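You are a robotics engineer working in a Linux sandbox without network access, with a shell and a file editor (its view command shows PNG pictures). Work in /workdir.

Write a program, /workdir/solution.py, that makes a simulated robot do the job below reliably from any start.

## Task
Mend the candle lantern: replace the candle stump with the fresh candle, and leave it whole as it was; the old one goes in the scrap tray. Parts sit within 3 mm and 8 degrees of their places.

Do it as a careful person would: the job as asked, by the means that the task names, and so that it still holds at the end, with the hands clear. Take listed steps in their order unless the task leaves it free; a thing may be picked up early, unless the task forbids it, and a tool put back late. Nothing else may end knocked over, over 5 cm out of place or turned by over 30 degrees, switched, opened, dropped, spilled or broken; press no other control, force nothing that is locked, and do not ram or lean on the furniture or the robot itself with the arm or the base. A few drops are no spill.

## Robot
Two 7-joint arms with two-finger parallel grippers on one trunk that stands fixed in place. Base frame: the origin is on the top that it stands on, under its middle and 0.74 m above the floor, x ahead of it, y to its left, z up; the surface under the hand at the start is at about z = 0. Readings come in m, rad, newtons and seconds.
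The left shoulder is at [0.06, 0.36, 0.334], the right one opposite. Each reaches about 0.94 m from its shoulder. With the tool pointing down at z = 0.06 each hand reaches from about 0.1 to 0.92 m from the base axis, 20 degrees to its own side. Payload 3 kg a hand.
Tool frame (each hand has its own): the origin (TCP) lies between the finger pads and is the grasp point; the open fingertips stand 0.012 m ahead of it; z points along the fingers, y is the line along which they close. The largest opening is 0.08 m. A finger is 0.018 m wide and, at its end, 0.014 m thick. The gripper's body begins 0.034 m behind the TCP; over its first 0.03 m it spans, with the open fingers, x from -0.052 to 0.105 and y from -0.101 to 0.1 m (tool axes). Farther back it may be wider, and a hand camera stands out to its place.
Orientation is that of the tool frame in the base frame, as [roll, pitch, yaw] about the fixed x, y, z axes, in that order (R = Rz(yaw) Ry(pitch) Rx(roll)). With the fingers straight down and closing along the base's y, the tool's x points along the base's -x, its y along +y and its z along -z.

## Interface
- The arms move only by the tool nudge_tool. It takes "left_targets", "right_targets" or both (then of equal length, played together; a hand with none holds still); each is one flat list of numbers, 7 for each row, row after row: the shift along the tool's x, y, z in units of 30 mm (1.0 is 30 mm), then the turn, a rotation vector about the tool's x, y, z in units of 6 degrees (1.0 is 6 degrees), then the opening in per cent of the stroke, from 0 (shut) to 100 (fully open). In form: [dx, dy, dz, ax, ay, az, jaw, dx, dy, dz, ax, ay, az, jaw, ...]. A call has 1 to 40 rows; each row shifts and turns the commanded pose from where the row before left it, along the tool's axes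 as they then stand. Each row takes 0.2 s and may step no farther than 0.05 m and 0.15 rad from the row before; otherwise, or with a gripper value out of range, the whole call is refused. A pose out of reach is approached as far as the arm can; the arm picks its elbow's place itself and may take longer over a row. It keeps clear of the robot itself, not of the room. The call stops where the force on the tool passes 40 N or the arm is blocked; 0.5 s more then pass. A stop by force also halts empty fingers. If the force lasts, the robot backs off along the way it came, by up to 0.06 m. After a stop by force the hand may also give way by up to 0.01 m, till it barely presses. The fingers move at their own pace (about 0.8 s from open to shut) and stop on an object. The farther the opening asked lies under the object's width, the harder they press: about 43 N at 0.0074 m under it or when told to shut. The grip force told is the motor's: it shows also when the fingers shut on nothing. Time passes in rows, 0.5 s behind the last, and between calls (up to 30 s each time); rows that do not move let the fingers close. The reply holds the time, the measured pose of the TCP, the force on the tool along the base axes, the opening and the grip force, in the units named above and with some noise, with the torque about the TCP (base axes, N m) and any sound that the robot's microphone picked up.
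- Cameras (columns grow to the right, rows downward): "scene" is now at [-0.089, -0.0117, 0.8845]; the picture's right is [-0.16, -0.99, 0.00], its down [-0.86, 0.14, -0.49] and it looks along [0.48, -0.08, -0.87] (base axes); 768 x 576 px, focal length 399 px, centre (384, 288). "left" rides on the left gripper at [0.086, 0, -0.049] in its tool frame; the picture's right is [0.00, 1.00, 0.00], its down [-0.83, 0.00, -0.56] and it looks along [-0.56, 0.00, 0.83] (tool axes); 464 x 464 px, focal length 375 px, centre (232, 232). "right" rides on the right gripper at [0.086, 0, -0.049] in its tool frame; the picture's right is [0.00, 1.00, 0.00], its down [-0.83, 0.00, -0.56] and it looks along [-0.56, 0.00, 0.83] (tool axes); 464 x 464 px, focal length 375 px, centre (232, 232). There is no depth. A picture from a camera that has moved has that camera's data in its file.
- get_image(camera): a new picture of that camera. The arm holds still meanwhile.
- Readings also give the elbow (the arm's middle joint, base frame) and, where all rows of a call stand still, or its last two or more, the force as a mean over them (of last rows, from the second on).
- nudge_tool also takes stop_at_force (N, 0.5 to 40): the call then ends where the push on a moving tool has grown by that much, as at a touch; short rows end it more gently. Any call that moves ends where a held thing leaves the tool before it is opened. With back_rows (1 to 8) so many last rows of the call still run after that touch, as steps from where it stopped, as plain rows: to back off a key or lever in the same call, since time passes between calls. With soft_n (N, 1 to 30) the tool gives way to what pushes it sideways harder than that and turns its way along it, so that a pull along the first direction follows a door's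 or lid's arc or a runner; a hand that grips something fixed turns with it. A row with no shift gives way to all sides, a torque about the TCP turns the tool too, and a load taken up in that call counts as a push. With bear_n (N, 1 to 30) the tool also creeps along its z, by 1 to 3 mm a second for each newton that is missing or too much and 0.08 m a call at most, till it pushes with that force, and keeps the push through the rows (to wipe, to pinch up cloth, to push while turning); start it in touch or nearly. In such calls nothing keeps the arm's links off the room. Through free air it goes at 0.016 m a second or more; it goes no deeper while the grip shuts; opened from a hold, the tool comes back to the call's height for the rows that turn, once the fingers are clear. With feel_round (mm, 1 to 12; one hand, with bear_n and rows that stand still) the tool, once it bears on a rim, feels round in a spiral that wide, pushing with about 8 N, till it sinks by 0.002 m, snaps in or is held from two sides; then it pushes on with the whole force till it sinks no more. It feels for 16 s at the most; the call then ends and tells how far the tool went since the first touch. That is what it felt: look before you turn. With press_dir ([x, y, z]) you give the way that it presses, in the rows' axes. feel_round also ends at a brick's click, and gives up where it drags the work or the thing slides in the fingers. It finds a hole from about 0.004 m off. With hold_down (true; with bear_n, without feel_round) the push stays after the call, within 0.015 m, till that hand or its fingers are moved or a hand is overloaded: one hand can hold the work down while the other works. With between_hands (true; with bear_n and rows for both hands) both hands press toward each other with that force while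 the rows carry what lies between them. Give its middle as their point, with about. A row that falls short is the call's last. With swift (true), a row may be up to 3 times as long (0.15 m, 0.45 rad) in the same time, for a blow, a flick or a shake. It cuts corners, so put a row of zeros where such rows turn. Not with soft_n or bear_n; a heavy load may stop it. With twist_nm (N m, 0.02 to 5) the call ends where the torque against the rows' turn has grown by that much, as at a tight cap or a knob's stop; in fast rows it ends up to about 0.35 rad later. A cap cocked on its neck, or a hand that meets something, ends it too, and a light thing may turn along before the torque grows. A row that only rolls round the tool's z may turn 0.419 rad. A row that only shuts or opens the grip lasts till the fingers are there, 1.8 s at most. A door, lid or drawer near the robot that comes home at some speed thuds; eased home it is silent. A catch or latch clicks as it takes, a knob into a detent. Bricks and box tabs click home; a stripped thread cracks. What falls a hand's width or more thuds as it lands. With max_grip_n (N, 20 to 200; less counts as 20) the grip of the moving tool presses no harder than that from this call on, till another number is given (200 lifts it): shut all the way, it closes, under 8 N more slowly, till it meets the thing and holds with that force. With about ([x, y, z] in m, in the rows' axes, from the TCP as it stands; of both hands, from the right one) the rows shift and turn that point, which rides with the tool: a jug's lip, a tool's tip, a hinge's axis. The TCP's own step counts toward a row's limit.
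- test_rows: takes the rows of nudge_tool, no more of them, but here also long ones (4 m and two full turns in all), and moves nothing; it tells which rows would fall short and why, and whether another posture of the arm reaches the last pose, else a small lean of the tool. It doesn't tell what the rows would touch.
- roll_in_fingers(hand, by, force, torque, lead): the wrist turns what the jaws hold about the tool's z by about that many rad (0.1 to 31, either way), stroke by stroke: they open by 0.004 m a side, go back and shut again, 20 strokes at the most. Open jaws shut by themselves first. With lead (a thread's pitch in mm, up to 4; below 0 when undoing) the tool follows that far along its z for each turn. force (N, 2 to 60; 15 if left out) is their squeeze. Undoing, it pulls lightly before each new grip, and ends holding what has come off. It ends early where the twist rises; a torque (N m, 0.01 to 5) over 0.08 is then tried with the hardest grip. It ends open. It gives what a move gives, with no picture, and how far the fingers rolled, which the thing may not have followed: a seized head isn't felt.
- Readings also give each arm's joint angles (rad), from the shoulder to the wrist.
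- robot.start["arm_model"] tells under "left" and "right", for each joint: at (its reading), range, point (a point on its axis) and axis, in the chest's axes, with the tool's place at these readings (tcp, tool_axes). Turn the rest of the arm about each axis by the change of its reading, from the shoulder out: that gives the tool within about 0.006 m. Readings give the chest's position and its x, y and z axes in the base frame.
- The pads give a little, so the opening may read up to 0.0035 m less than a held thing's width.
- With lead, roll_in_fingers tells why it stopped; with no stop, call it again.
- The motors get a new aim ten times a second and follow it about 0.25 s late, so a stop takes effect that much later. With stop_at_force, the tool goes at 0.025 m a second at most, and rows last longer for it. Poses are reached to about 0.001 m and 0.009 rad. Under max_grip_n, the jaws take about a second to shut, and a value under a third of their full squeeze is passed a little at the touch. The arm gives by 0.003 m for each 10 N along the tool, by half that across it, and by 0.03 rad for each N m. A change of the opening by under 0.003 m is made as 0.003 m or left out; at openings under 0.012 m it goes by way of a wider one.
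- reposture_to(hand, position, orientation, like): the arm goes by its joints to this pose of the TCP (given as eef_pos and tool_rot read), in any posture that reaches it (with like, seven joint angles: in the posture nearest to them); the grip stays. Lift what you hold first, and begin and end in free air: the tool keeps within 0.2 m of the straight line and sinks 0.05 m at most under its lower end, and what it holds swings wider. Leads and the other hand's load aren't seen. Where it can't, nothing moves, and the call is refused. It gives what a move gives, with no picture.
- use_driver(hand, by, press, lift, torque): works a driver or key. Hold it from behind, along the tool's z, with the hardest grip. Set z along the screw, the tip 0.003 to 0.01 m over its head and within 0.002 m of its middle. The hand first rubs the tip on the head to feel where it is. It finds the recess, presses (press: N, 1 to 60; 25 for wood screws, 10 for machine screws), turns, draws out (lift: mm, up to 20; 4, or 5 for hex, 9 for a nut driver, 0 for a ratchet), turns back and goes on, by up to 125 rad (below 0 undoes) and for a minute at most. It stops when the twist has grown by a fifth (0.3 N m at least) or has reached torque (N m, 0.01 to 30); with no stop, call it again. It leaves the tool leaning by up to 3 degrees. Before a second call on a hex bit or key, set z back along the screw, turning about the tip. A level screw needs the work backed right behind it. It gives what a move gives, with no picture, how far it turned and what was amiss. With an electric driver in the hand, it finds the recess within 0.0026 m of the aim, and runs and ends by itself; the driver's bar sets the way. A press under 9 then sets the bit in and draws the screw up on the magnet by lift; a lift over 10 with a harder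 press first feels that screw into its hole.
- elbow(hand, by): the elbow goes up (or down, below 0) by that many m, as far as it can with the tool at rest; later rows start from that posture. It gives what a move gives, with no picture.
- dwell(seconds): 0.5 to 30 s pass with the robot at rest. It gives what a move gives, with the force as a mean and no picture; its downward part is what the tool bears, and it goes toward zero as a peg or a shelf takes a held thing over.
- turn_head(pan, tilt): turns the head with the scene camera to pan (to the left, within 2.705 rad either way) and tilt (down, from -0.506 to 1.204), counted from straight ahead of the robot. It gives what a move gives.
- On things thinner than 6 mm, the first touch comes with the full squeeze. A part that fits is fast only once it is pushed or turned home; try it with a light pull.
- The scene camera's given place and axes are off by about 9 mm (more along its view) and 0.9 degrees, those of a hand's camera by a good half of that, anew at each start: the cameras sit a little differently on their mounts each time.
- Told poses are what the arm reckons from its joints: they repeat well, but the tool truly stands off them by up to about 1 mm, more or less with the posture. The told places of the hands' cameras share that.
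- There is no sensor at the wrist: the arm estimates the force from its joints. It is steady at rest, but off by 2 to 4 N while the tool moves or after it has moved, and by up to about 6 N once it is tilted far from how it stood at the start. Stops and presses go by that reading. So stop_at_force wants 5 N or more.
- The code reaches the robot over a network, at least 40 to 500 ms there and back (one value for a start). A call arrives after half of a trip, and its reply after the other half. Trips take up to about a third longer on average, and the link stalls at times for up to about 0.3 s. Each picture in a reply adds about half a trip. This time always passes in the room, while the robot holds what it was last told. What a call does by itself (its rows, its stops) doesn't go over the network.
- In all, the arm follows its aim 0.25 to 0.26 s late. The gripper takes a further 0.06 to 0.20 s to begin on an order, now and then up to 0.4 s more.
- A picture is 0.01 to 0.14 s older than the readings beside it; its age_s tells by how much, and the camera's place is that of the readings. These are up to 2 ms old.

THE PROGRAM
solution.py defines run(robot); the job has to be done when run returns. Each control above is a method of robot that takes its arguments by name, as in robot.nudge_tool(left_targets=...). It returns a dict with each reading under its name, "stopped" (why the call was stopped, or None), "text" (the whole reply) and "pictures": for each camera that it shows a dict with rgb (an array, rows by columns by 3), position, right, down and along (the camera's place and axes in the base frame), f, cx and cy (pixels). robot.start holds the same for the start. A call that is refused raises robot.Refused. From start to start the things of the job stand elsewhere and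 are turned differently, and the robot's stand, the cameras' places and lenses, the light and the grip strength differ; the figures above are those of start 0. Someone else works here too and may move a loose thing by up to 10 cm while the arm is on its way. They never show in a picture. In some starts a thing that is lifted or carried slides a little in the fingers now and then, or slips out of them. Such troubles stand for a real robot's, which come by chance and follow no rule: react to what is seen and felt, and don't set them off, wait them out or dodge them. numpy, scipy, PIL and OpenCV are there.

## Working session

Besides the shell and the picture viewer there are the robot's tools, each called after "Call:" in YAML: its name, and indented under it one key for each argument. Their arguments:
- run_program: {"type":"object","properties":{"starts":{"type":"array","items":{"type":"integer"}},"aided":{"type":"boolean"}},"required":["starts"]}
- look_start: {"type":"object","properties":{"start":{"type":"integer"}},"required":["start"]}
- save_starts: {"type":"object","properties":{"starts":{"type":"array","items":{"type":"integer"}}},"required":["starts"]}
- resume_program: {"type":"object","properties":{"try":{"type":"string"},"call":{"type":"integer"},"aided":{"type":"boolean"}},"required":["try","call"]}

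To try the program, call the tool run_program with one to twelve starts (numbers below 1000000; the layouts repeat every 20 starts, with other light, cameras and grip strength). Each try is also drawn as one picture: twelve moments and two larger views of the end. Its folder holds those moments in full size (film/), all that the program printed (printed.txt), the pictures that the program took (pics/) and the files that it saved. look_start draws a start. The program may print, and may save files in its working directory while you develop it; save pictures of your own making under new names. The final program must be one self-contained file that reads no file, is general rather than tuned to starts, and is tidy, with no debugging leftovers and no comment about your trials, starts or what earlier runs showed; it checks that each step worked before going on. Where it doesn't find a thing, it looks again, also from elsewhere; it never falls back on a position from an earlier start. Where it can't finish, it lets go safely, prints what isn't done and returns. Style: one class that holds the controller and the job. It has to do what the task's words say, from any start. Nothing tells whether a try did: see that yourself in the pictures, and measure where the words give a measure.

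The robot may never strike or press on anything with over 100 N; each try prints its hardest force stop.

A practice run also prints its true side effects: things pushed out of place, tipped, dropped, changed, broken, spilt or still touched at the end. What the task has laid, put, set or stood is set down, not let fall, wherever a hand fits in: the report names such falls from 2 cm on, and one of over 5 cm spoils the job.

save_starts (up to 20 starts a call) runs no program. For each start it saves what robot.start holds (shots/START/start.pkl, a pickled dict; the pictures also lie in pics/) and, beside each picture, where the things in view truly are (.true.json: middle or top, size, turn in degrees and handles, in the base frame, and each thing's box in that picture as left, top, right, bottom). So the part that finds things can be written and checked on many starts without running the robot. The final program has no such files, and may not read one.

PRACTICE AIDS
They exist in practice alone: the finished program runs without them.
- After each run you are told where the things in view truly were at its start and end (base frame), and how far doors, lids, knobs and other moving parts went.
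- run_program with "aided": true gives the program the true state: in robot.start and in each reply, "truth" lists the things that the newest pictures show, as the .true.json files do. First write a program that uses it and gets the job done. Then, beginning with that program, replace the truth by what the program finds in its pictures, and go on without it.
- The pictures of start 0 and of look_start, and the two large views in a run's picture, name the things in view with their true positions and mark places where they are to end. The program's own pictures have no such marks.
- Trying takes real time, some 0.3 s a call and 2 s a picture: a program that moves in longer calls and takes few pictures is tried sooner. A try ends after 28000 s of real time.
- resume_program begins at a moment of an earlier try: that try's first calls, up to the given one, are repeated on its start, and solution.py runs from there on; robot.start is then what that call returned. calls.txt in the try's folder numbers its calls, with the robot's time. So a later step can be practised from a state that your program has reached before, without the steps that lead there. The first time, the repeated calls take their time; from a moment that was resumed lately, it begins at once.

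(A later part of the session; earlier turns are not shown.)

```bash
cd /workdir; sed -n 420,800p final_v6.py
```

```text
            pose, share = self.scan_tilts(view, name, pose, share, radius)
        if share < (0.28 if name == "stump" else 0.38):
            return False
        self.believe(name, pose)
        if name == "foot" and self.on["chimney"] == "table" and self.handled.isdisjoint(self.stack(name)):
            turn, clearness = self.seat_yaw(view)
            if clearness > 2:
                self.believe(name, pose @ upright(0, 0, 0, turn))
                self.spin = self.spin if self.spin is not None else yaw_of(self.at[name])
        return True

    def spot_held(self, view):
        """Measure whether the held thing has slid down, and how far a square one lies to one side."""
        name, believed = self.held, self.at[self.held]
        freedom = np.array([[*0.003 * self.grasp[1, :3], 0, 0, 0], [0, 0, 0.002, 0, 0, 0]])
        tones, shifts = self.unhidden(view, name), grid([0], [0], np.linspace(-0.003, 0.003, 5))
        pose, share = self.fit(view, tones, name, believed, freedom)
        anchors = [upright(0, 0, self.sunk - sunk) @ believed for sunk in np.arange(0, 0.032, 0.006)]
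        elsewhere, rival = self.search(view, tones, name, anchors, shifts, freedom)
        if rival > share + 0.15:
            pose, share = elsewhere, rival
        if share > 0.4:
            _, aside, rise = (np.linalg.solve(self.pose(), pose) - self.grasp)[:3, 3]
            sunk = self.sunk - rise
            sunk *= sunk > (0.009 if name == "chimney" else 0.004)
            self.grasp = upright(0, aside * (name in SQUARE), self.sunk - sunk) @ self.grasp
            self.sunk, self.at[name] = sunk, self.pose() @ self.grasp

    # ---------------------------------------------------------------- the arms

    def call(self, control, **arguments):
        try:
            reply = getattr(self.robot, control)(**arguments)
        except self.robot.Refused as refusal:
            raise RuntimeError(f"{control} was refused: {refusal}") from refusal
        if "left_eef_pos" in reply:
            self.reading = reply
        if self.held:
            self.at[self.held] = self.pose() @ self.grasp
        return reply

    def pose(self, hand=None):
        hand = hand or self.hand
        turn = Rotation.from_euler("xyz", self.reading[hand + "_tool_rot"]).as_rotvec()
        return motion([*self.reading[hand + "_eef_pos"], *turn]) @ DOWN @ np.linalg.inv(self.lean[hand])

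    def set_lean(self, angle):
        """Have the empty hand lean about the line of its fingers, from its next upright pose on."""
        lean = motion([0, 0, 0.01 * abs(angle), 0, angle, 0])
        self.aim[self.hand] = self.aim[self.hand] @ self.lean[self.hand] @ np.linalg.inv(lean)
        self.lean[self.hand] = lean

    def gap(self):
        return self.reading[self.hand + "_finger_gap"]

    def set_jaw(self, opening):
        self.jaw = 100 * min(opening / 0.08, 1.0)
        self.call("nudge_tool", **{self.hand + "_targets": [0.0] * 6 + [self.jaw]})

    def follow(self, goals, step=0.03, **guard):
        """Go through the poses in straight lines, gently up and down. Tells whether the move was stopped."""
        path, rows, tool = [self.aim[self.hand]], [], self.lean[self.hand] @ DOWN
        for goal in goals:
            start, whole = path[-1], between(path[-1], goal)
            climb = abs(goal - start)[2, 3] / (0.009 if self.held else 0.016)
            count = int(max(np.linalg.norm(whole[:3]) / step, np.linalg.norm(whole[3:]) / 0.12, climb)) + 1
            path.extend(start @ motion(np.outer(np.arange(1, count + 1) / count, whole)))
        for behind, ahead in zip(path, path[1:]):
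            row = between(behind @ tool, ahead @ tool)
            rows.append([*row[:3] / 0.03, *row[3:] / np.radians(6), self.jaw])
        for first in range(0, len(rows), 40):
            targets = {self.hand + "_targets": np.ravel(rows[first:first + 40]).tolist()}
            stopped = self.call("nudge_tool", **targets, **guard)["stopped"]
            end = path[min(first + 40, len(rows))]
            miss = between(end, self.pose())
            if stopped or np.linalg.norm(miss[:3]) > 0.02:
                break
        lost_track = stopped or np.linalg.norm(miss[:3]) > 0.004
        self.aim[self.hand] = self.pose() if lost_track else end @ motion(miss / 2)
        if self.held and stopped:
            self.call("dwell", seconds=0.5)
        if self.held and self.gap() < self.grip_width[self.held] - 0.008:
            name, self.held = self.held, None
            self.fallen.add(name)
            self.settle(name)
            raise RuntimeError(f"the {name} slipped out of the fingers")
        return bool(stopped)

    def move(self, *goals, within=0.004, **options):
        """Go through the poses and settle on the last one, or raise."""
        for _ in range(4):
            if self.follow(goals, **options):
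                raise RuntimeError(f"the {self.hand} hand was stopped on its way")
            goals = goals[-1:]
            miss = np.linalg.norm(between(goals[0], self.pose()) * [1, 1, 1, 0.1, 0.1, 0.1])
            if miss < within or miss > 0.03:
                break
        if miss > max(within, 0.005):
            self.blocked[self.hand].append(goals[0])
            raise RuntimeError(f"the {self.hand} hand fell {miss:.3f} m short")

    def lift_to(self, z, **options):
        goal = self.aim[self.hand].copy()
        goal[2, 3] = z
        self.move(goal, **options)

    @staticmethod
    def polar(hand, x, y, yaw):
        """Distance and bearing from the shoulder, and the last joint's angle for that yaw."""
        dx, dy = x - SHOULDER[hand][0], y - SHOULDER[hand][1]
        bearing = np.arctan2(dy, dx)
        return np.hypot(dx, dy), bearing, wrap(SIDE[hand] * (yaw - bearing) - np.mean(TWIST)) + np.mean(TWIST)

    def slack(self, hand, xy):
        """How far these places lie inside the hand's reach, away from the other arm, and not behind the mast."""
        own, other = (np.linalg.norm(xy - SHOULDER[side], axis=-1) for side in (hand, OTHER[hand]))
        mast = np.linalg.norm(np.linspace(SHOULDER[hand], xy, 25), axis=-1).min(0)
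        return np.min([own - REACH[0], REACH[1] - own, other - 0.18, mast - 0.12], 0)

    def stretch(self, hand, xy):
        """The lean by which a hand that looks away from its shoulder gets to a place too near or too far."""
        distance = self.polar(hand, *xy, 0)[0]
        return 0.3 * np.sign(np.clip(distance, *REACH) - distance)

    def reachers(self, xy):
        slack = {hand: self.slack(hand, xy) for hand in SIDE}
        return [hand for hand in SIDE if slack[hand] >= min(0, max(slack.values()))]

    def obstacles(self):
        robot = [("mast", upright(0, 0, 0, np.pi / 2))] + [("arm base", upright(*xy, 0)) for xy in SHOULDER.values()]
        return [(name, apply(pose, self.clouds[name])) for name, pose in [*self.at.items(), *robot]]

    def overhang(self, hand, stances, leave_out=()):
        """For rows of x, y, yaw: how far each obstacle point lies beside each part of the hand and its load,
        and at which height of the TCP it is level with that part's underside."""
        clouds = [cloud for name, cloud in self.obstacles() if name not in (self.held, *leave_out)]
        points = np.vstack([np.empty((0, 3)), *clouds])
        x, y, yaw = np.asarray(stances).T[..., None]
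        dx, dy = points[:, 0] - x, points[:, 1] - y
        ahead, aside = dx * np.cos(yaw) + dy * np.sin(yaw), np.abs(dy * np.cos(yaw) - dx * np.sin(yaw))
        parts = [(np.hypot(np.maximum(back - ahead, ahead - front).clip(0), (aside - half).clip(0)), underside)
                 for back, front, half, underside in HAND_BOXES]
        bearing = self.polar(hand, x, y, yaw)[1]
        parts.append((np.hypot(dx + 0.088 * np.cos(bearing), dy + 0.088 * np.sin(bearing)) - 0.07, 0.14))
        if self.held:
            load = apply(self.grasp, self.clouds[self.held])
            parts.append((np.hypot(dx, dy) - np.hypot(*load[:, :2].T).max(), self.grasp[2, 3]))
        return (np.hstack([beside.clip(0) for beside, _ in parts]),
                np.hstack([points[:, 2] - underside for _, underside in parts]))

    def headroom(self, stances):
        """For rows of x, y, yaw: the lowest height of the TCP at which the hand and its load clear everything."""
        beside, level = self.overhang(self.hand, stances, ("mast", "arm base"))
        floor = -self.grasp[2, 3] if self.held else 0.013
        return np.where(beside < 0.025, level, floor).max(1, initial=floor) + CLEARANCE.get(self.held, 0.035)

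    def clear_height(self):
        pose = self.pose()
        return self.headroom([(*pose[:2, 3], yaw_of(pose))])[0]

    def failed_yaws(self, hand, xy):
        return [yaw_of(pose) for pose in self.blocked[hand] if np.linalg.norm(pose[:2, 3] - xy) < 0.04]

    def ease(self, hand, xy, z, yaws, leave_out=()):
        """Rate yaws of the hand at a place, by the room that it has there and by the wrist's twist."""
        beside, level = self.overhang(hand, [(*xy, yaw) for yaw in yaws], leave_out)
        room = np.hypot(beside, (z - level).clip(0)).min(1)
        twist = self.polar(hand, *xy, yaws)[2]
        ease = np.minimum(room, 0.03 + 0.2 * room.clip(0, 0.08)) - 0.002 * np.abs(twist - np.mean(TWIST))
        for yaw in self.failed_yaws(hand, xy):
            ease[np.abs(wrap(yaws - yaw)) < 0.6] *= 0.3
        return np.where((twist > TWIST[0]) & (twist < TWIST[1]), ease, -1)

    def travel(self, goal, within=0.004):
        """Go round the shoulder to a pose, or to as low over it as is safe. A load is carried low."""
        self.make_way(OTHER[self.hand], goal[:2, 3])
        if self.pose()[2, 3] > HIGHEST + 0.05:
            self.lift_to(HIGHEST, within=0.05)
        here = self.aim[self.hand]
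        ends = [self.polar(self.hand, *pose[:2, 3], yaw_of(pose)) for pose in (here, goal)]
        chord = (goal - here)[:2, 3]
        share = np.linspace(0, 1, int(max(np.hypot(*chord) / 0.025, abs(ends[1][2] - ends[0][2]) / 0.11)) + 2)
        distance, bearing, twist = (np.array(ends[0]) + np.outer(share, np.subtract(ends[1], ends[0]))).T
        arc = SHOULDER[self.hand] + distance[:, None] * np.c_[np.cos(bearing), np.sin(bearing)]
        routes = []
        for bulge in (0, 0.15, -0.15, 0.3, -0.3, 0.5, -0.5) if self.held else (0,):
            route = np.c_[arc + bulge * np.outer(np.sin(np.pi * share), chord[::-1] * [1, -1]),
                          bearing + SIDE[self.hand] * twist]
            if not bulge or self.slack(self.hand, route[:, :2]).min() >= min(0, self.slack(self.hand, arc).min()):
                heights = self.headroom(route)
                routes.append((heights.mean() + 0.05 * abs(bulge), heights, route))
        _, heights, route = min(routes, key=lambda option: option[0])
        heights = maximum_filter1d(heights, 3)
        if self.held:
            heights = heights.clip(min(here[2, 3], goal[2, 3]))
            heights[-1] = max(heights[-1], goal[2, 3])
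            heights = np.minimum(np.maximum.accumulate(heights), np.maximum.accumulate(heights[::-1])[::-1])
        else:
            heights = np.maximum(heights.max(), np.linspace(here[2, 3], goal[2, 3], len(share)))
        if heights[0] > here[2, 3] + 0.01:
            self.lift_to(heights[0], within=within)
        self.move(*(upright(x, y, z, yaw) for (x, y, yaw), z in zip(route, heights)), within=within)
        lowest = max(goal[2, 3], self.clear_height())
        if lowest < heights[-1] - 0.002:
            self.lift_to(lowest, within=within)

    def rise_clear(self):
        """Go straight up till the hand, and what it holds, is clear."""
        z = min(self.clear_height(), CRUISE)
        if z > self.pose()[2, 3]:
            self.lift_to(z, step=0.015, within=0.01)

    def reposture(self, hand, facing, bend):
        """Keep an empty hand where it is, but turn its shoulder to face that way. A refusal does no harm."""
        pose = self.pose(hand)
        _, bearing, twist = self.polar(hand, *pose[:2, 3], yaw_of(pose))
        like = [-SIDE[hand] * facing, 0, SIDE[hand] * (facing - bearing), bend, 0, 3.2 - bend, twist]
        try:
            self.call("reposture_to", hand=hand, position=pose[:3, 3].tolist(), like=np.array(like).tolist(),
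                      orientation=Rotation.from_matrix((pose @ DOWN)[:3, :3]).as_euler("xyz").tolist())
        except RuntimeError:
            return
        self.aim[hand] = self.pose(hand)

    def unwind(self):
        """Bring a drifted elbow back into the arm's plane, if the hand is empty and high up."""
        joints, pose = self.reading[self.hand + "_joint angles"], self.pose()
        if abs(joints[2]) > 0.7 and not self.held and pose[2, 3] > CRUISE - 0.01:
            self.reposture(self.hand, self.polar(self.hand, *pose[:2, 3], 0)[1], joints[3])

    def make_way(self, idle, xy):
        """Turn the idle arm's shoulder so that its narrow side faces a place nearby."""
        distance, bearing, _ = self.polar(idle, *xy, 0)
        joints = self.reading[idle + "_joint angles"]
        if distance < 0.32 and abs(wrap(bearing + SIDE[idle] * joints[0], np.pi)) > 0.35:
            self.reposture(idle, bearing, joints[3])

    def stow(self, hand):
        """Raise an empty hand up and out to its side."""
        rest = upright(0.23, SIDE[hand] * 0.73, 0.74, SIDE[hand] * 1.1)
        if np.linalg.norm((self.pose(hand) - rest)[:3, 3]) > 0.05:
            working, self.hand = self.hand, hand
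            self.travel(upright(*rest[:2, 3], HIGHEST, yaw_of(rest)), within=0.05)
            self.move(rest, within=0.05)
            self.hand = working

    def use(self, hand):
        """Make this the working hand, with the other one stowed."""
        self.stow(OTHER[hand])
        self.hand = hand
        self.unwind()

    # ---------------------------------------------------------------- finding things

    def overview(self, pan=0.0):
        """A picture of the table from the head, with both arms out of the way."""
        for hand in SIDE:
            self.stow(hand)
            self.make_way(hand, SHOULDER[hand] + (0.2, -0.15 * SIDE[hand]))
        self.call("turn_head", pan=pan, tilt=1.1)
        return self.look("scene")

    def survey(self):
        """Find everything roughly, and the bare parts of the table."""
        areas = {"leaflet": (upright(0.58, 0, 0, -np.pi / 2), 0.3), "foot": (upright(0.35, 0, 0), 0.5),
                 "tray": (upright(0.35, 0, 0, np.pi / 2), 0.55), "candle": (upright(0.35, 0, 0), 0.55)}
        for pan in (0.0, -0.4, 0.4):
            view = self.overview(pan)
            for name in [name for name in areas if name not in self.at]:
                pose, share = self.scan(view, name, *areas[name])
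                if share > 0.35:
                    self.at[name] = pose
                    self.at.update({part: pose @ upright(0, 0, SEAT_HEIGHT[part]) for part in self.stack(name)[1:]})
            self.bare = self.bare if self.bare is not None else self.bare_places(view)
            if all(name in self.at for name in areas):
                return
        missing = [name for name in ("foot", "tray", "candle") if name not in self.at]
        if missing:
            raise RuntimeError("can't find the " + " or the ".join(missing))

    def bare_places(self, view):
        """Places that have nothing but the table's colour for 6 cm around."""
        points = grid(np.arange(0.04, 0.72, 0.01), np.arange(-0.6, 0.605, 0.01), [0]).reshape(68, -1, 3)
        colour = self.sample(view["tones"], self.project(view, points))[..., :2]
        table = np.nanmedian(colour[8:40, 20:-20].reshape(-1, 2), 0)
        bare = (np.abs(colour - table) < 0.07).all(2).astype(np.uint8)
        bare = cv2.erode(bare, cv2.getStructuringElement(cv2.MORPH_ELLIPSE, (13, 13)), borderValue=0)
        return points[::2, ::2, :2][bare[::2, ::2] > 0]

    def viewpoint(self, name, z, back=0.0, aside=0.0):
        """The easiest pose of the hand from which it sees a thing."""
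        xy = self.at[name][:2, 3]
        poses = [upright(*xy, z, yaw) @ upright(-back, aside, 0) for yaw in np.radians(np.arange(0, 360, 15))]
        return max(poses, key=lambda pose: self.ease(self.hand, pose[:2, 3], z, np.array([yaw_of(pose)]))[0]
                   + min(0, self.slack(self.hand, pose[:2, 3]))
                   - 0.002 * abs(wrap(yaw_of(pose) - yaw_of(self.pose()))))

    def anchor(self, name):
        """The thing by which a part is measured: the foot gives the place of the seated glass and stump."""
        return "foot" if name in {"chimney", "stump"} - self.handled else name

    def look_round(self, name):
        """Look for a thing from above, and from other sides if it isn't seen. Tells whether it was."""
        z = max(CRUISE, self.at[name][2, 3] + 0.15)
        stances = [(z, 0.06, 0), (z, 0.15, 0), (z, 0.06, 0.13), (z, 0.06, -0.13)]
        if name == "candle" and self.on[name] == "foot":  # its brass pan is only made out from close by there
            stances.insert(0, (0.135, 0, 0))
        for stance in stances:
            self.travel(self.viewpoint(name, *stance), within=0.1)
            self.unwind()
            view = self.look()
            if all(self.spot(view, thing) for thing in dict.fromkeys((self.stack(name)[0], self.anchor(name)))):
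                if name in self.handled:
                    self.settle(name)
                return True
        return False

    def find(self, name, hand=None):
        """Find a thing with a hand that reaches it, or else with the head."""
        hands = self.reachers(self.at[name][:2, 3])
        self.set_lean(0)
        self.use(hand or (self.hand if self.hand in hands else hands[0]))
        if self.hand not in self.calibrated:
            self.calibrate(name)
        if not self.look_round(name):
            self.fallen.add(name)
            self.spot(self.overview(), self.anchor(name), 0.4)
            raise RuntimeError(f"the {name} isn't where it was")

    def survey_poses(self, name):
        """Poses from which the working hand sees a thing: from high up, then from all round."""
        yield self.viewpoint(name, CRUISE + 0.04, back=0.07)
        xy = self.at[name][:2, 3]
        z = max(self.top(part) for part in self.stack(name)) + (0.2 if name == "tray" else 0.065)
        yaws = self.polar(self.hand, *xy, 0)[1] + SIDE[self.hand] * np.linspace(TWIST[0] + 0.2, TWIST[1] - 0.2, 15)
        ease = self.ease(self.hand, xy, z, yaws)
        yaws = yaws[ease >= min(0.02, np.median(ease))]
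        middle = yaws[len(yaws) // 2]
        for yaw, back, aside in ((middle, 0.07, 0), (yaws[0], 0.01, 0), (middle, 0.01, 0.04),
                                 (middle, 0.01, -0.04), (yaws[-1], 0.01, 0)):
            pose = upright(*xy, z, yaw) @ upright(-back, aside, 0)
            if self.slack(self.hand, pose[:2, 3]) > min(0, self.slack(self.hand, xy)) - 0.03:
                yield pose

    def calibrate(self, wanted):
        """Work out how the working hand's camera sits on its mount, from several views of a clear-cut thing."""
        names = [name for name in ("foot", "candle", "cap", "tray") if self.stack(name)[0] == name
                 and self.slack(self.hand, self.at[name][:2, 3]) > 0] or self.stack(wanted)[:1]
        name = names[self.disagreements // 2 % len(names)]
        before, sightings, agreeing = self.at[name], [], []
        parts = [name] + ["cap"] * ("cap" not in self.handled and name == "foot")
        shifts = grid(*[np.arange(-8, 9) * 0.002] * 2, [0])
        self.mount[self.hand] = np.eye(4)
        for stance in self.survey_poses(name):
            self.travel(stance, within=0.15)
            self.unwind()
            view = self.look()
            if not sightings:
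                self.spot(view, name)
            for part in parts:
                anchors = [upright(0, 0, z) @ self.at[part] for z in (-0.009, 0, 0.009)]
                freedom = np.vstack([self.standing(part), [0, 0, 0.01, 0, 0, 0]])
                pose, share = self.search(view, self.unhidden(view, part), part, anchors, shifts, freedom)
                if share > 0.4:
                    seen = np.linalg.solve(view["pose"] @ self.mount[self.hand], pose[:, 3])[:3]
                    sightings.append((view["pose"], seen, self.at[part][2, 3]))
                    agreeing = self.adjust_mount(name, sightings)
        if len(agreeing) < 3 * len(parts) + 1:
            self.disagreements += 1
            self.spot(self.overview(), name, 0.4)
            raise RuntimeError(f"the views of the {name} don't agree")
        self.adjust_mount(name, agreeing)
        if not self.calibrated:
            offset = upright(*(self.at[name] - before)[:3, 3].clip(-0.035, 0.035))
            for other in set(self.at) - set(self.stack(name)):
                self.at[other] = offset @ self.at[other]
            self.bare = self.bare + offset[:2, 3]
        self.calibrated.add(self.hand)

    def adjust_mount(self, name, sightings):
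        """Take the camera's offset and the thing's place that fit the sightings best; give those that agree.
```

```bash
cd /workdir; sed -n 800,1175p final_v6.py
```

```text
        """Take the camera's offset and the thing's place that fit the sightings best; give those that agree.
        A sighting is the camera's told pose, a point of the thing's axis as it saw it, and that point's height."""
        spread = np.array([0.004, 0.004, 0.007, 0.008, 0.008, 0.008])
        eyes, seen, heights = map(np.array, zip(*sightings))
        distance = np.linalg.norm(seen, axis=1, keepdims=True)
        rays, doubt_in_depth = seen / distance, 1 - 1 / np.hypot(1, 25 * distance ** 2)

        def misses(x):
            points = np.array([[*x[6:] / 1000, z, 1] for z in heights])
            miss = np.linalg.solve(eyes @ motion(x[:6] * spread), points[..., None])[:, :3, 0] - seen
            return 1000 * (miss - doubt_in_depth * rays * (miss * rays).sum(1, keepdims=True))

        x = least_squares(lambda x: np.r_[misses(x).ravel(), x[:6]], np.r_[np.zeros(6), 1000 * self.at[name][:2, 3]],
                          loss="soft_l1", f_scale=2).x
        self.mount[self.hand] = motion(x[:6] * spread)
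        self.believe(name, upright(*x[6:] / 1000, self.at[name][2, 3], yaw_of(self.at[name])))
        return [sighting for sighting, miss in zip(sightings, misses(x)) if np.linalg.norm(miss) < 4]

    def top(self, name):
        return apply(self.at[name], self.clouds[name])[:, 2].max()

    # ---------------------------------------------------------------- choosing places

    def tray_spot(self, hand):
        """The pose in the tray nearest its middle that the hand reaches well."""
        spots = [self.at["tray"] @ upright(x, 0, TRAY_FLOOR) for x in np.linspace(-0.035, 0.035, 15)]
        best = max(spots, key=lambda pose: min(self.slack(hand, pose[:2, 3]), 0.04)
                   - 0.1 * np.linalg.norm((pose - self.at["tray"])[:2, 3]))
        return upright(*best[:3, 3])

    def free_spot(self, name, hands):
        """A bare place that these hands reach, near the thing and by a clear way, but clear of the work to come."""
        ways = np.linspace(self.at[name][:2, 3], self.bare, 12)
        score = -0.3 * np.linalg.norm(ways[-1] - ways[0], axis=1)
        for hand in hands:
            score += 10 * np.minimum(self.slack(hand, self.bare) - 0.04, 0)
        for other, cloud in self.obstacles():
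            if other != name and self.on.get(other) != "foot":
                apart = KDTree(cloud[:, :2]).query(ways)[0]
                wanted = 0.19 if "chimney" in (name, other) and other in ("foot", "candle", "chimney") else 0.12
                wanted += {"arm base": 0.06, "mast": 0.015}.get(other, 0)
                score += 10 * np.minimum(apart[-1] - wanted + 0.04, 0) + 2 * np.minimum(apart[-1] - wanted, 0)
                score += 2 * np.minimum(apart.min(0) - 0.09, 0) * (name == "chimney")
        if name not in SQUARE:
            ends = [self.at["candle"], self.tray_spot("left")]
            if name == "cap":
                ends.append(self.free_spot("chimney", hands) if self.on["chimney"] == "foot" else self.at["chimney"])
            for end in ends:
                apart = KDTree(np.linspace(self.at["foot"][:2, 3], end[:2, 3], 12)).query(self.bare)[0]
                score += np.minimum(apart - (0.2 if name == "chimney" else 0.13), 0)
        return upright(*self.bare[score.argmax()], 0, yaw_of(self.at[name]))

    def leaning_room(self, name, hand, stances):
        """For rows of x, y, yaw: how much room and reach an arm has to spare for leaning its hand far over there."""
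        xy, yaw = np.asarray(stances)[:, :2], np.asarray(stances)[:, 2]
        distance, _, twist = self.polar(hand, *xy.T, yaw)
        rooms = [self.slack(hand, xy) - 0.03, 0.14 - np.abs(distance - 0.53), 0.1 * (0.7 - np.abs(twist + 1.75))]
        others = np.vstack([cloud for other, cloud in self.obstacles() if other != name])
        for ahead, inward, z, radius in LEANING_ARM:
            centre = xy + ahead * np.c_[np.cos(yaw), np.sin(yaw)]
            centre += inward * (SHOULDER[hand] - centre)
            apart = KDTree(others.clip(max=(1, 1, z))).query(np.c_[centre, np.full(len(xy), z)])[0]
            rooms += [apart - radius, self.bare[:, 0].max() - centre[:, 0]]
        return np.min(rooms, 0)

    def tipping_spot(self, name, hand):
        """A pose on the bare table at which a lying part can be tipped up, and the room to spare there."""
        stances = np.vstack([np.c_[self.bare, np.full(len(self.bare), yaw)] for yaw in np.radians(range(0, 360, 15))])
        room = self.leaning_room(name, hand, stances).clip(max=0.03)
        best = (room - 0.02 * np.linalg.norm(stances[:, :2] - self.at[name][:2, 3], axis=1)).argmax()
        return upright(*stances[best, :2], 0, stances[best, 2]), room[best]

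    def can_tip(self, name):
        """Whether a part lies so that the working hand can tip it up where it is."""
        stance = (*self.at[name][:2, 3], yaw_of(self.at[name]))
        return self.tilt[name] and (self.leaning_room(name, self.hand, [stance])[0]
                                    > min(0, self.tipping_spot(name, self.hand)[1] - 0.015))

    def seat(self, name):
        """Where a part belongs in the lantern."""
        return self.at["foot"] @ upright(0, 0, SEAT_HEIGHT[name], 0 if name in SQUARE else -(self.spin or 0))

    def destination(self, name, goal, hand):
        """What this hand can bring a part to, and its pose there: the goal, or a place to hand it over."""
        if self.tilt[name]:
            return "table", self.tipping_spot(name, hand)[0]
        if goal == "table":
            return goal, self.free_spot(name, [hand])
        pose = self.tray_spot(hand) if goal == "tray" else self.seat(name)
        if hand in self.reachers(pose[:2, 3]):
            return goal, pose
        return "table", self.free_spot(name, SIDE)

    def spins(self, name, onto, pose, hand, turn):
        """Rate the spins that a part may be given at a pose, for a hand that is turned by `turn` against it."""
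        count = 4 if name in SQUARE and onto == "foot" else 24
        spins = np.arange(count) * 2 * np.pi / count
        leave_out = [name] + (self.stack("foot") if onto == "foot" else [])
        z = pose[2, 3] + self.grip_height[name]
        ease = self.ease(hand, pose[:2, 3], z, yaw_of(pose) + spins + turn, leave_out)
        if self.tilt[name]:
            ease *= 1 - 0.3 * np.abs(wrap(spins))
        elif name not in SQUARE:  # a round part keeps its spin unless the hand would be cramped
            ease[1:] *= 0.4 if onto == "foot" else 0.75
        return spins[ease.argmax()], ease.max()

    def grips(self, name, hand):
        """Turns of the hand against a part, each with its ease and with how awkward a grip it would give."""
        pose = self.at[name]
        turns = np.radians(np.arange(0, 360, 15))
        askew = np.abs(wrap(turns, np.pi) if self.tilt[name] else wrap(turns, np.pi / 2) * (name in SQUARE))
        allowed = askew < (0.01 if self.on[name] == "foot" else 0.6)
        z = pose[2, 3] + self.grip_height[name]
        ease = self.ease(hand, pose[:2, 3], z, yaw_of(pose) + turns, self.stack(name))
        aslant = np.abs(pose[2, 1] * np.cos(turns) - pose[2, 0] * np.sin(turns))
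        astray = np.abs(self.polar(hand, *pose[:2, 3], yaw_of(pose) + turns)[2] * self.stretch(hand, pose[:2, 3]))
        return zip(turns[allowed], ease[allowed], (askew + 0.3 * aslant + 0.3 * astray)[allowed])

    def plan(self, name, goal, hands):
        """Whether there is room at a part, and the hand and its turn that suit both taking and setting it down."""
        xy, options = self.at[name][:2, 3], []
        for hand in hands:
            strain = 0.2 * (hand not in self.reachers(xy)) + 0.1 * len(self.failed_yaws(hand, xy))
            onto, target = self.destination(name, goal, hand)
            for turn, ease, awkward in self.grips(name, hand):
                setting = self.spins(name, onto, target, hand, turn)[1]
                merit = min(ease, setting) + 0.3 * (ease + setting) + 0.1 * (onto == goal) + 0.04 * (hand == self.hand)
                options.append((ease > 0.002, merit - strain - awkward, hand, turn))
        has_room, _, hand, turn = max(options)
        return has_room, hand, turn

    def making_room(self, name, goal):
        """Steps that would give a hand more room at a part."""
        for part in ("chimney", "cap"):
            if part != name and np.linalg.norm((self.at[part] - self.at[name])[:2, 3]) < 0.22:
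                if self.on[part] == "table":
                    return [(part, "table")]
                if name == "cap":
                    return [(part, "table"), (name, "table")] + [(part, "foot")] * (goal == "foot")
        raise RuntimeError(f"there is no room for a hand at the {name}")

    # ---------------------------------------------------------------- handling

    def recheck(self, view, name):
        """Measure a thing again, and raise if it has gone, moved far, or lies another way."""
        before, tilt = self.at[name], self.tilt[name]
        if not self.spot(view, name):
            raise RuntimeError(f"lost sight of the {name}")
        change = between(before, self.at[name])
        if np.hypot(*change[:2]) > 0.012:
            raise RuntimeError(f"the {name} has moved by {np.hypot(*change[:2]):.3f} m")
        if self.tilt[name] != tilt or (tilt and abs(change[5]) > 0.3):
            raise RuntimeError(f"the {name} doesn't lie as it seemed to")

    def close_on(self, name, turn, lean=0.0):
        """Bring the fingers round a part, with a look from above it and one from there, and shut them on it."""
        def grip(above=0.0):
            pose = self.at[name] @ upright(0, 0, self.grip_height[name], turn)
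            if self.polar(self.hand, *pose[:2, 3], 0)[0] > REACH[1] - 0.07:  # too far out to tilt with the part
                pose = upright(*pose[:3, 3], yaw_of(pose))
            return pose @ upright(0, 0, above)

        hover = self.top(name) + 0.05 - grip()[2, 3]
        self.travel(grip(hover))
        self.move(grip(hover))
        self.recheck(self.look(), self.anchor(name))
        self.move(grip(hover - 0.025), within=0.001)
        self.move(grip(), within=0.0015, stop_at_force=14)
        if self.on[name] != "rim":
            self.recheck(self.look(), self.anchor(name))
            self.move(grip() @ motion([0, 0, 0, 0, lean, 0]), within=0.0008)
        self.set_jaw(0)
        self.handled.add(name)
        if not -0.006 < self.gap() - self.grip_width[name] < (0.02 if name in SQUARE or self.tilt[name] else 0.006):
            raise RuntimeError(f"the fingers closed to {self.gap():.4f} m, not on the {name}")

    def tip_up(self, name):
        """Turn a lying part about the line of the fingers, far enough for it to come to stand when it is let go."""
        back, over = np.radians(LEAN * min(1, (self.tilt[name] - 15) / np.ptp(LEAN)))
        self.close_on(name, 0, back)
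        base = upright(*self.pose()[:2, 3], 0, yaw_of(self.pose()))
        _, front, _, underside = HAND_BOXES[-1]
        lowest = max(front * np.sin(over) - underside * np.cos(over), 0.015) + 0.003
        self.move(*(base @ motion([0, 0, 0.06, 0, lean, 0]) for lean in (back, over)), step=0.008, stop_at_force=20)
        self.follow([base @ motion([0, 0, lowest, 0, over, 0])], step=0.002, stop_at_force=8)
        self.set_jaw(0.08)
        self.move(self.aim[self.hand] @ upright(0, 0, 0.06), base @ upright(0.05, 0, 0.13), step=0.01)
        self.model(name)

    def pick(self, name, turn):
        lean = self.stretch(self.hand, self.at[name][:2, 3])
        self.set_lean(lean)
        self.close_on(name, turn)
        if not self.tilt[name]:
            self.fallen.discard(name)
        self.grasp = np.linalg.inv(self.pose()) @ self.at[name]
        self.grasp[1, 3] = 0
        askew = name in SQUARE and self.gap() > GRIP_WIDTH[name] + 0.0015
        self.sure_grip = self.on[name] == "table" and not askew and not lean
        if name in SQUARE and not askew:
            self.grasp = self.grasp @ upright(0, 0, 0, -wrap(yaw_of(self.grasp), np.pi / 2))
        self.held, self.on[name], self.sunk = name, "hand", 0.0
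        self.lift_to(self.pose()[2, 3] + 0.02, step=0.008)
        self.rise_clear()
        self.spot_held(self.look())

    def fetch(self, name, goal, doubtful):
        """Take a part up with the hand that suits it, after a look at where it is to go if that is in doubt.
        Tells whether there was room for that."""
        xy = self.at[name][:2, 3]
        hands = [hand for hand in SIDE if self.slack(hand, xy) > (-0.05 if self.stretch(hand, xy) else -0.02)]
        has_room, hand, turn = self.plan(name, goal, hands or self.reachers(xy))
        doubtful = doubtful and self.destination(name, goal, hand)[0] != "table"
        if has_room and (hand != self.hand or doubtful):
            for thing in [goal] * doubtful + [name]:
                self.find(thing, hand)
            if np.linalg.norm(self.at[name][:2, 3] - xy) > 0.02:
                raise RuntimeError(f"the {name} has moved")
            has_room, _, turn = self.plan(name, goal, [hand])
        if has_room:
            self.pick(name, turn)
        return has_room

    def hand_at(self, pose, above=0.0):
        """The pose of the hand that brings the held part to a pose, or over it."""
        return upright(0, 0, above) @ pose @ np.linalg.inv(self.grasp)

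    def touch_down(self, goal):
        """Lower the hand till its load bears. Gives how far above the goal that was."""
        for force in (8, 14):
            touched = self.follow([upright(0, 0, -self.sunk - 0.014) @ goal], step=0.0015, stop_at_force=force)
            above = (self.pose() - goal)[2, 3]
            if not touched or above < 0.002:
                break
        return above

    def insert(self, spin):
        """Fit the held part into the lantern, and tell whether it sank to the depth of its seat. Each place is
        first tried lightly, so that a part which catches neither tips in the fingers nor drags the foot."""
        def stance(above, aside=(0, 0)):
            return self.hand_at(self.seat(self.held) @ spin, above) @ upright(*aside, 0)

        def height():
            return (self.pose() - stance(0))[2, 3]

        view = self.look()
        self.spot_held(view)
        self.recheck(view, "foot")
        self.move(stance(max(height(), 0.018)), within=0.001)
        self.move(stance(0.018), step=0.005, within=0.001, stop_at_force=14)
        view = self.look()
        self.spot_held(view)
        self.spot(view, "foot", 0.01)
        rim, shallow = SEAT_DEPTH[self.held], 0
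        for aside in SPIRAL * SPIRAL_SCALE[self.held]:
            self.move(stance(rim + 0.002, aside), step=0.004, within=0.0004, stop_at_force=14)
            self.follow([stance(rim - 0.0022, aside)], step=0.001, stop_at_force=10)
            if height() < rim - 0.0011:
                above = self.touch_down(stance(0, aside))
                if any(-0.005 < above + slide < (0.003 if self.sunk else 0.0015) for slide in (0, self.sunk)):
                    return True
                shallow += 1
            self.lift_to(stance(rim + 0.002)[2, 3], within=0.002)
            if shallow > 2:  # it goes in but stops short, so the grip isn't what it is taken to be
                break
        return False

    def place(self, goal):
        """Set the held part down at the goal, or on the table if it doesn't go there."""
        name = self.held
        onto, target = self.destination(name, goal, self.hand)
        spin, ease = self.spins(name, onto, target, self.hand, -yaw_of(self.grasp))
        if (ease <= 0 and onto != "table") or (onto == "foot" and not self.sure_grip):
            return self.place("table")
        spin = upright(0, 0, 0, spin)
        self.travel(self.hand_at(target @ spin, 0.02))
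        if onto != "foot":
            self.spot_held(self.look())
            if self.touch_down(self.hand_at(target @ spin)) > (0.012 if onto == "tray" else 0.032):
                raise RuntimeError(f"the {name} came to rest too high")
        elif not self.insert(spin):
            print(f"The {name} doesn't sink into its seat; taking a new grip.")
            self.rise_clear()
            return self.place("table")
        self.held = None
        self.settle(name)
        if (name, onto) == ("chimney", "foot"):
            self.handled.discard(name)
        self.set_jaw(self.grip_width[name] + 0.016)
        self.lift_to(max(self.top(name) + 0.02, self.pose()[2, 3]), step=0.015)
        self.jaw = 100.0
        self.lift_to(self.top(name) + 0.07)

    def is_set(self, name, goal):
        """Whether a part was seen where it should be. The glass is the hardest to measure."""
        if self.on[name] != goal or goal != "foot":
            return self.on[name] == goal and not self.tilt[name]
        miss = between(self.seat(name), self.at[name])
        askew = abs(wrap(miss[5], np.pi / 2)) * (name in SQUARE)
        return np.hypot(*miss[:2]) < (0.007 if name == "chimney" else 0.004) and askew < 0.12

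    def back_off(self):
        """Go straight up to where the hand, and what it holds, is clear."""
        if not self.held:
            self.set_jaw(0.08)
        self.rise_clear()

    def transfer(self, name, goal):
        """Bring a part to the table, the tray or the foot, and see that it is there.
        If there is no room to take it, give the steps that are to be done instead."""
        placed, troubles = False, 0
        for _ in range(18):
            try:
                if troubles:
                    self.back_off()
                if self.held and troubles in (1, 2) and self.destination(name, goal, self.hand)[0] != "table":
                    self.look_round(goal)
                if not self.held:
                    self.find(name)
                    if (placed or goal == "tray") and self.is_set(name, goal):
                        return []
                    placed = False
                    if self.can_tip(name):
                        self.tip_up(name)
                        placed = True
                        continue
                    if not self.fetch(name, goal, goal == "tray" or troubles > 0):
                        return self.making_room(name, goal) + [(name, goal)]
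                    troubles = 0
                self.place(goal if troubles < 2 else "table")
                placed = True
            except RuntimeError as trouble:
                print(f"Bringing the {name} to the {goal}: {trouble}.")
                troubles += 1
        if goal != "tray" or self.held or np.linalg.norm((self.at[name] - self.at["foot"])[:2, 3]) < 0.12:
            raise RuntimeError(f"couldn't bring the {name} to the {goal}")
        self.skipped.append((name, goal))
        self.back_off()
        return []

    # ---------------------------------------------------------------- the job

    def mend(self):
        steps = [("cap", "table"), ("chimney", "table"), ("stump", "tray"),
                 ("candle", "foot"), ("chimney", "foot"), ("cap", "foot")]
        try:
            self.survey()
            self.hand = max(SIDE, key=lambda hand: sum(
                weight * np.clip(self.slack(hand, pose[:2, 3]), 0, 0.04) for weight, pose in
                ((3, self.at["foot"]), (1, self.at["candle"]), (1, self.tray_spot(hand)))))
            for _ in range(16):
                if steps:
                    steps[:1] = self.transfer(*steps[0])
        except Exception as trouble:
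            print(f"Stopped: {trouble}.")
        self.withdraw()
        if self.skipped + steps:
            print("Not done: " + ", ".join(f"the {name} to the {goal}" for name, goal in self.skipped + steps) + ".")
        else:
            print("The lantern is whole again with the fresh candle; the stump is in the scrap tray.")

    def withdraw(self):
        """Set down whatever is still held, and take the hand clear."""
        for _ in range(3):
            try:
                self.back_off()
                if self.held:
                    self.place("table")
                self.lift_to(max(self.pose()[2, 3], CRUISE + 0.08))
                return
            except RuntimeError as trouble:
                print(f"While withdrawing: {trouble}.")


def run(robot):
    LanternMender(robot).mend()
```

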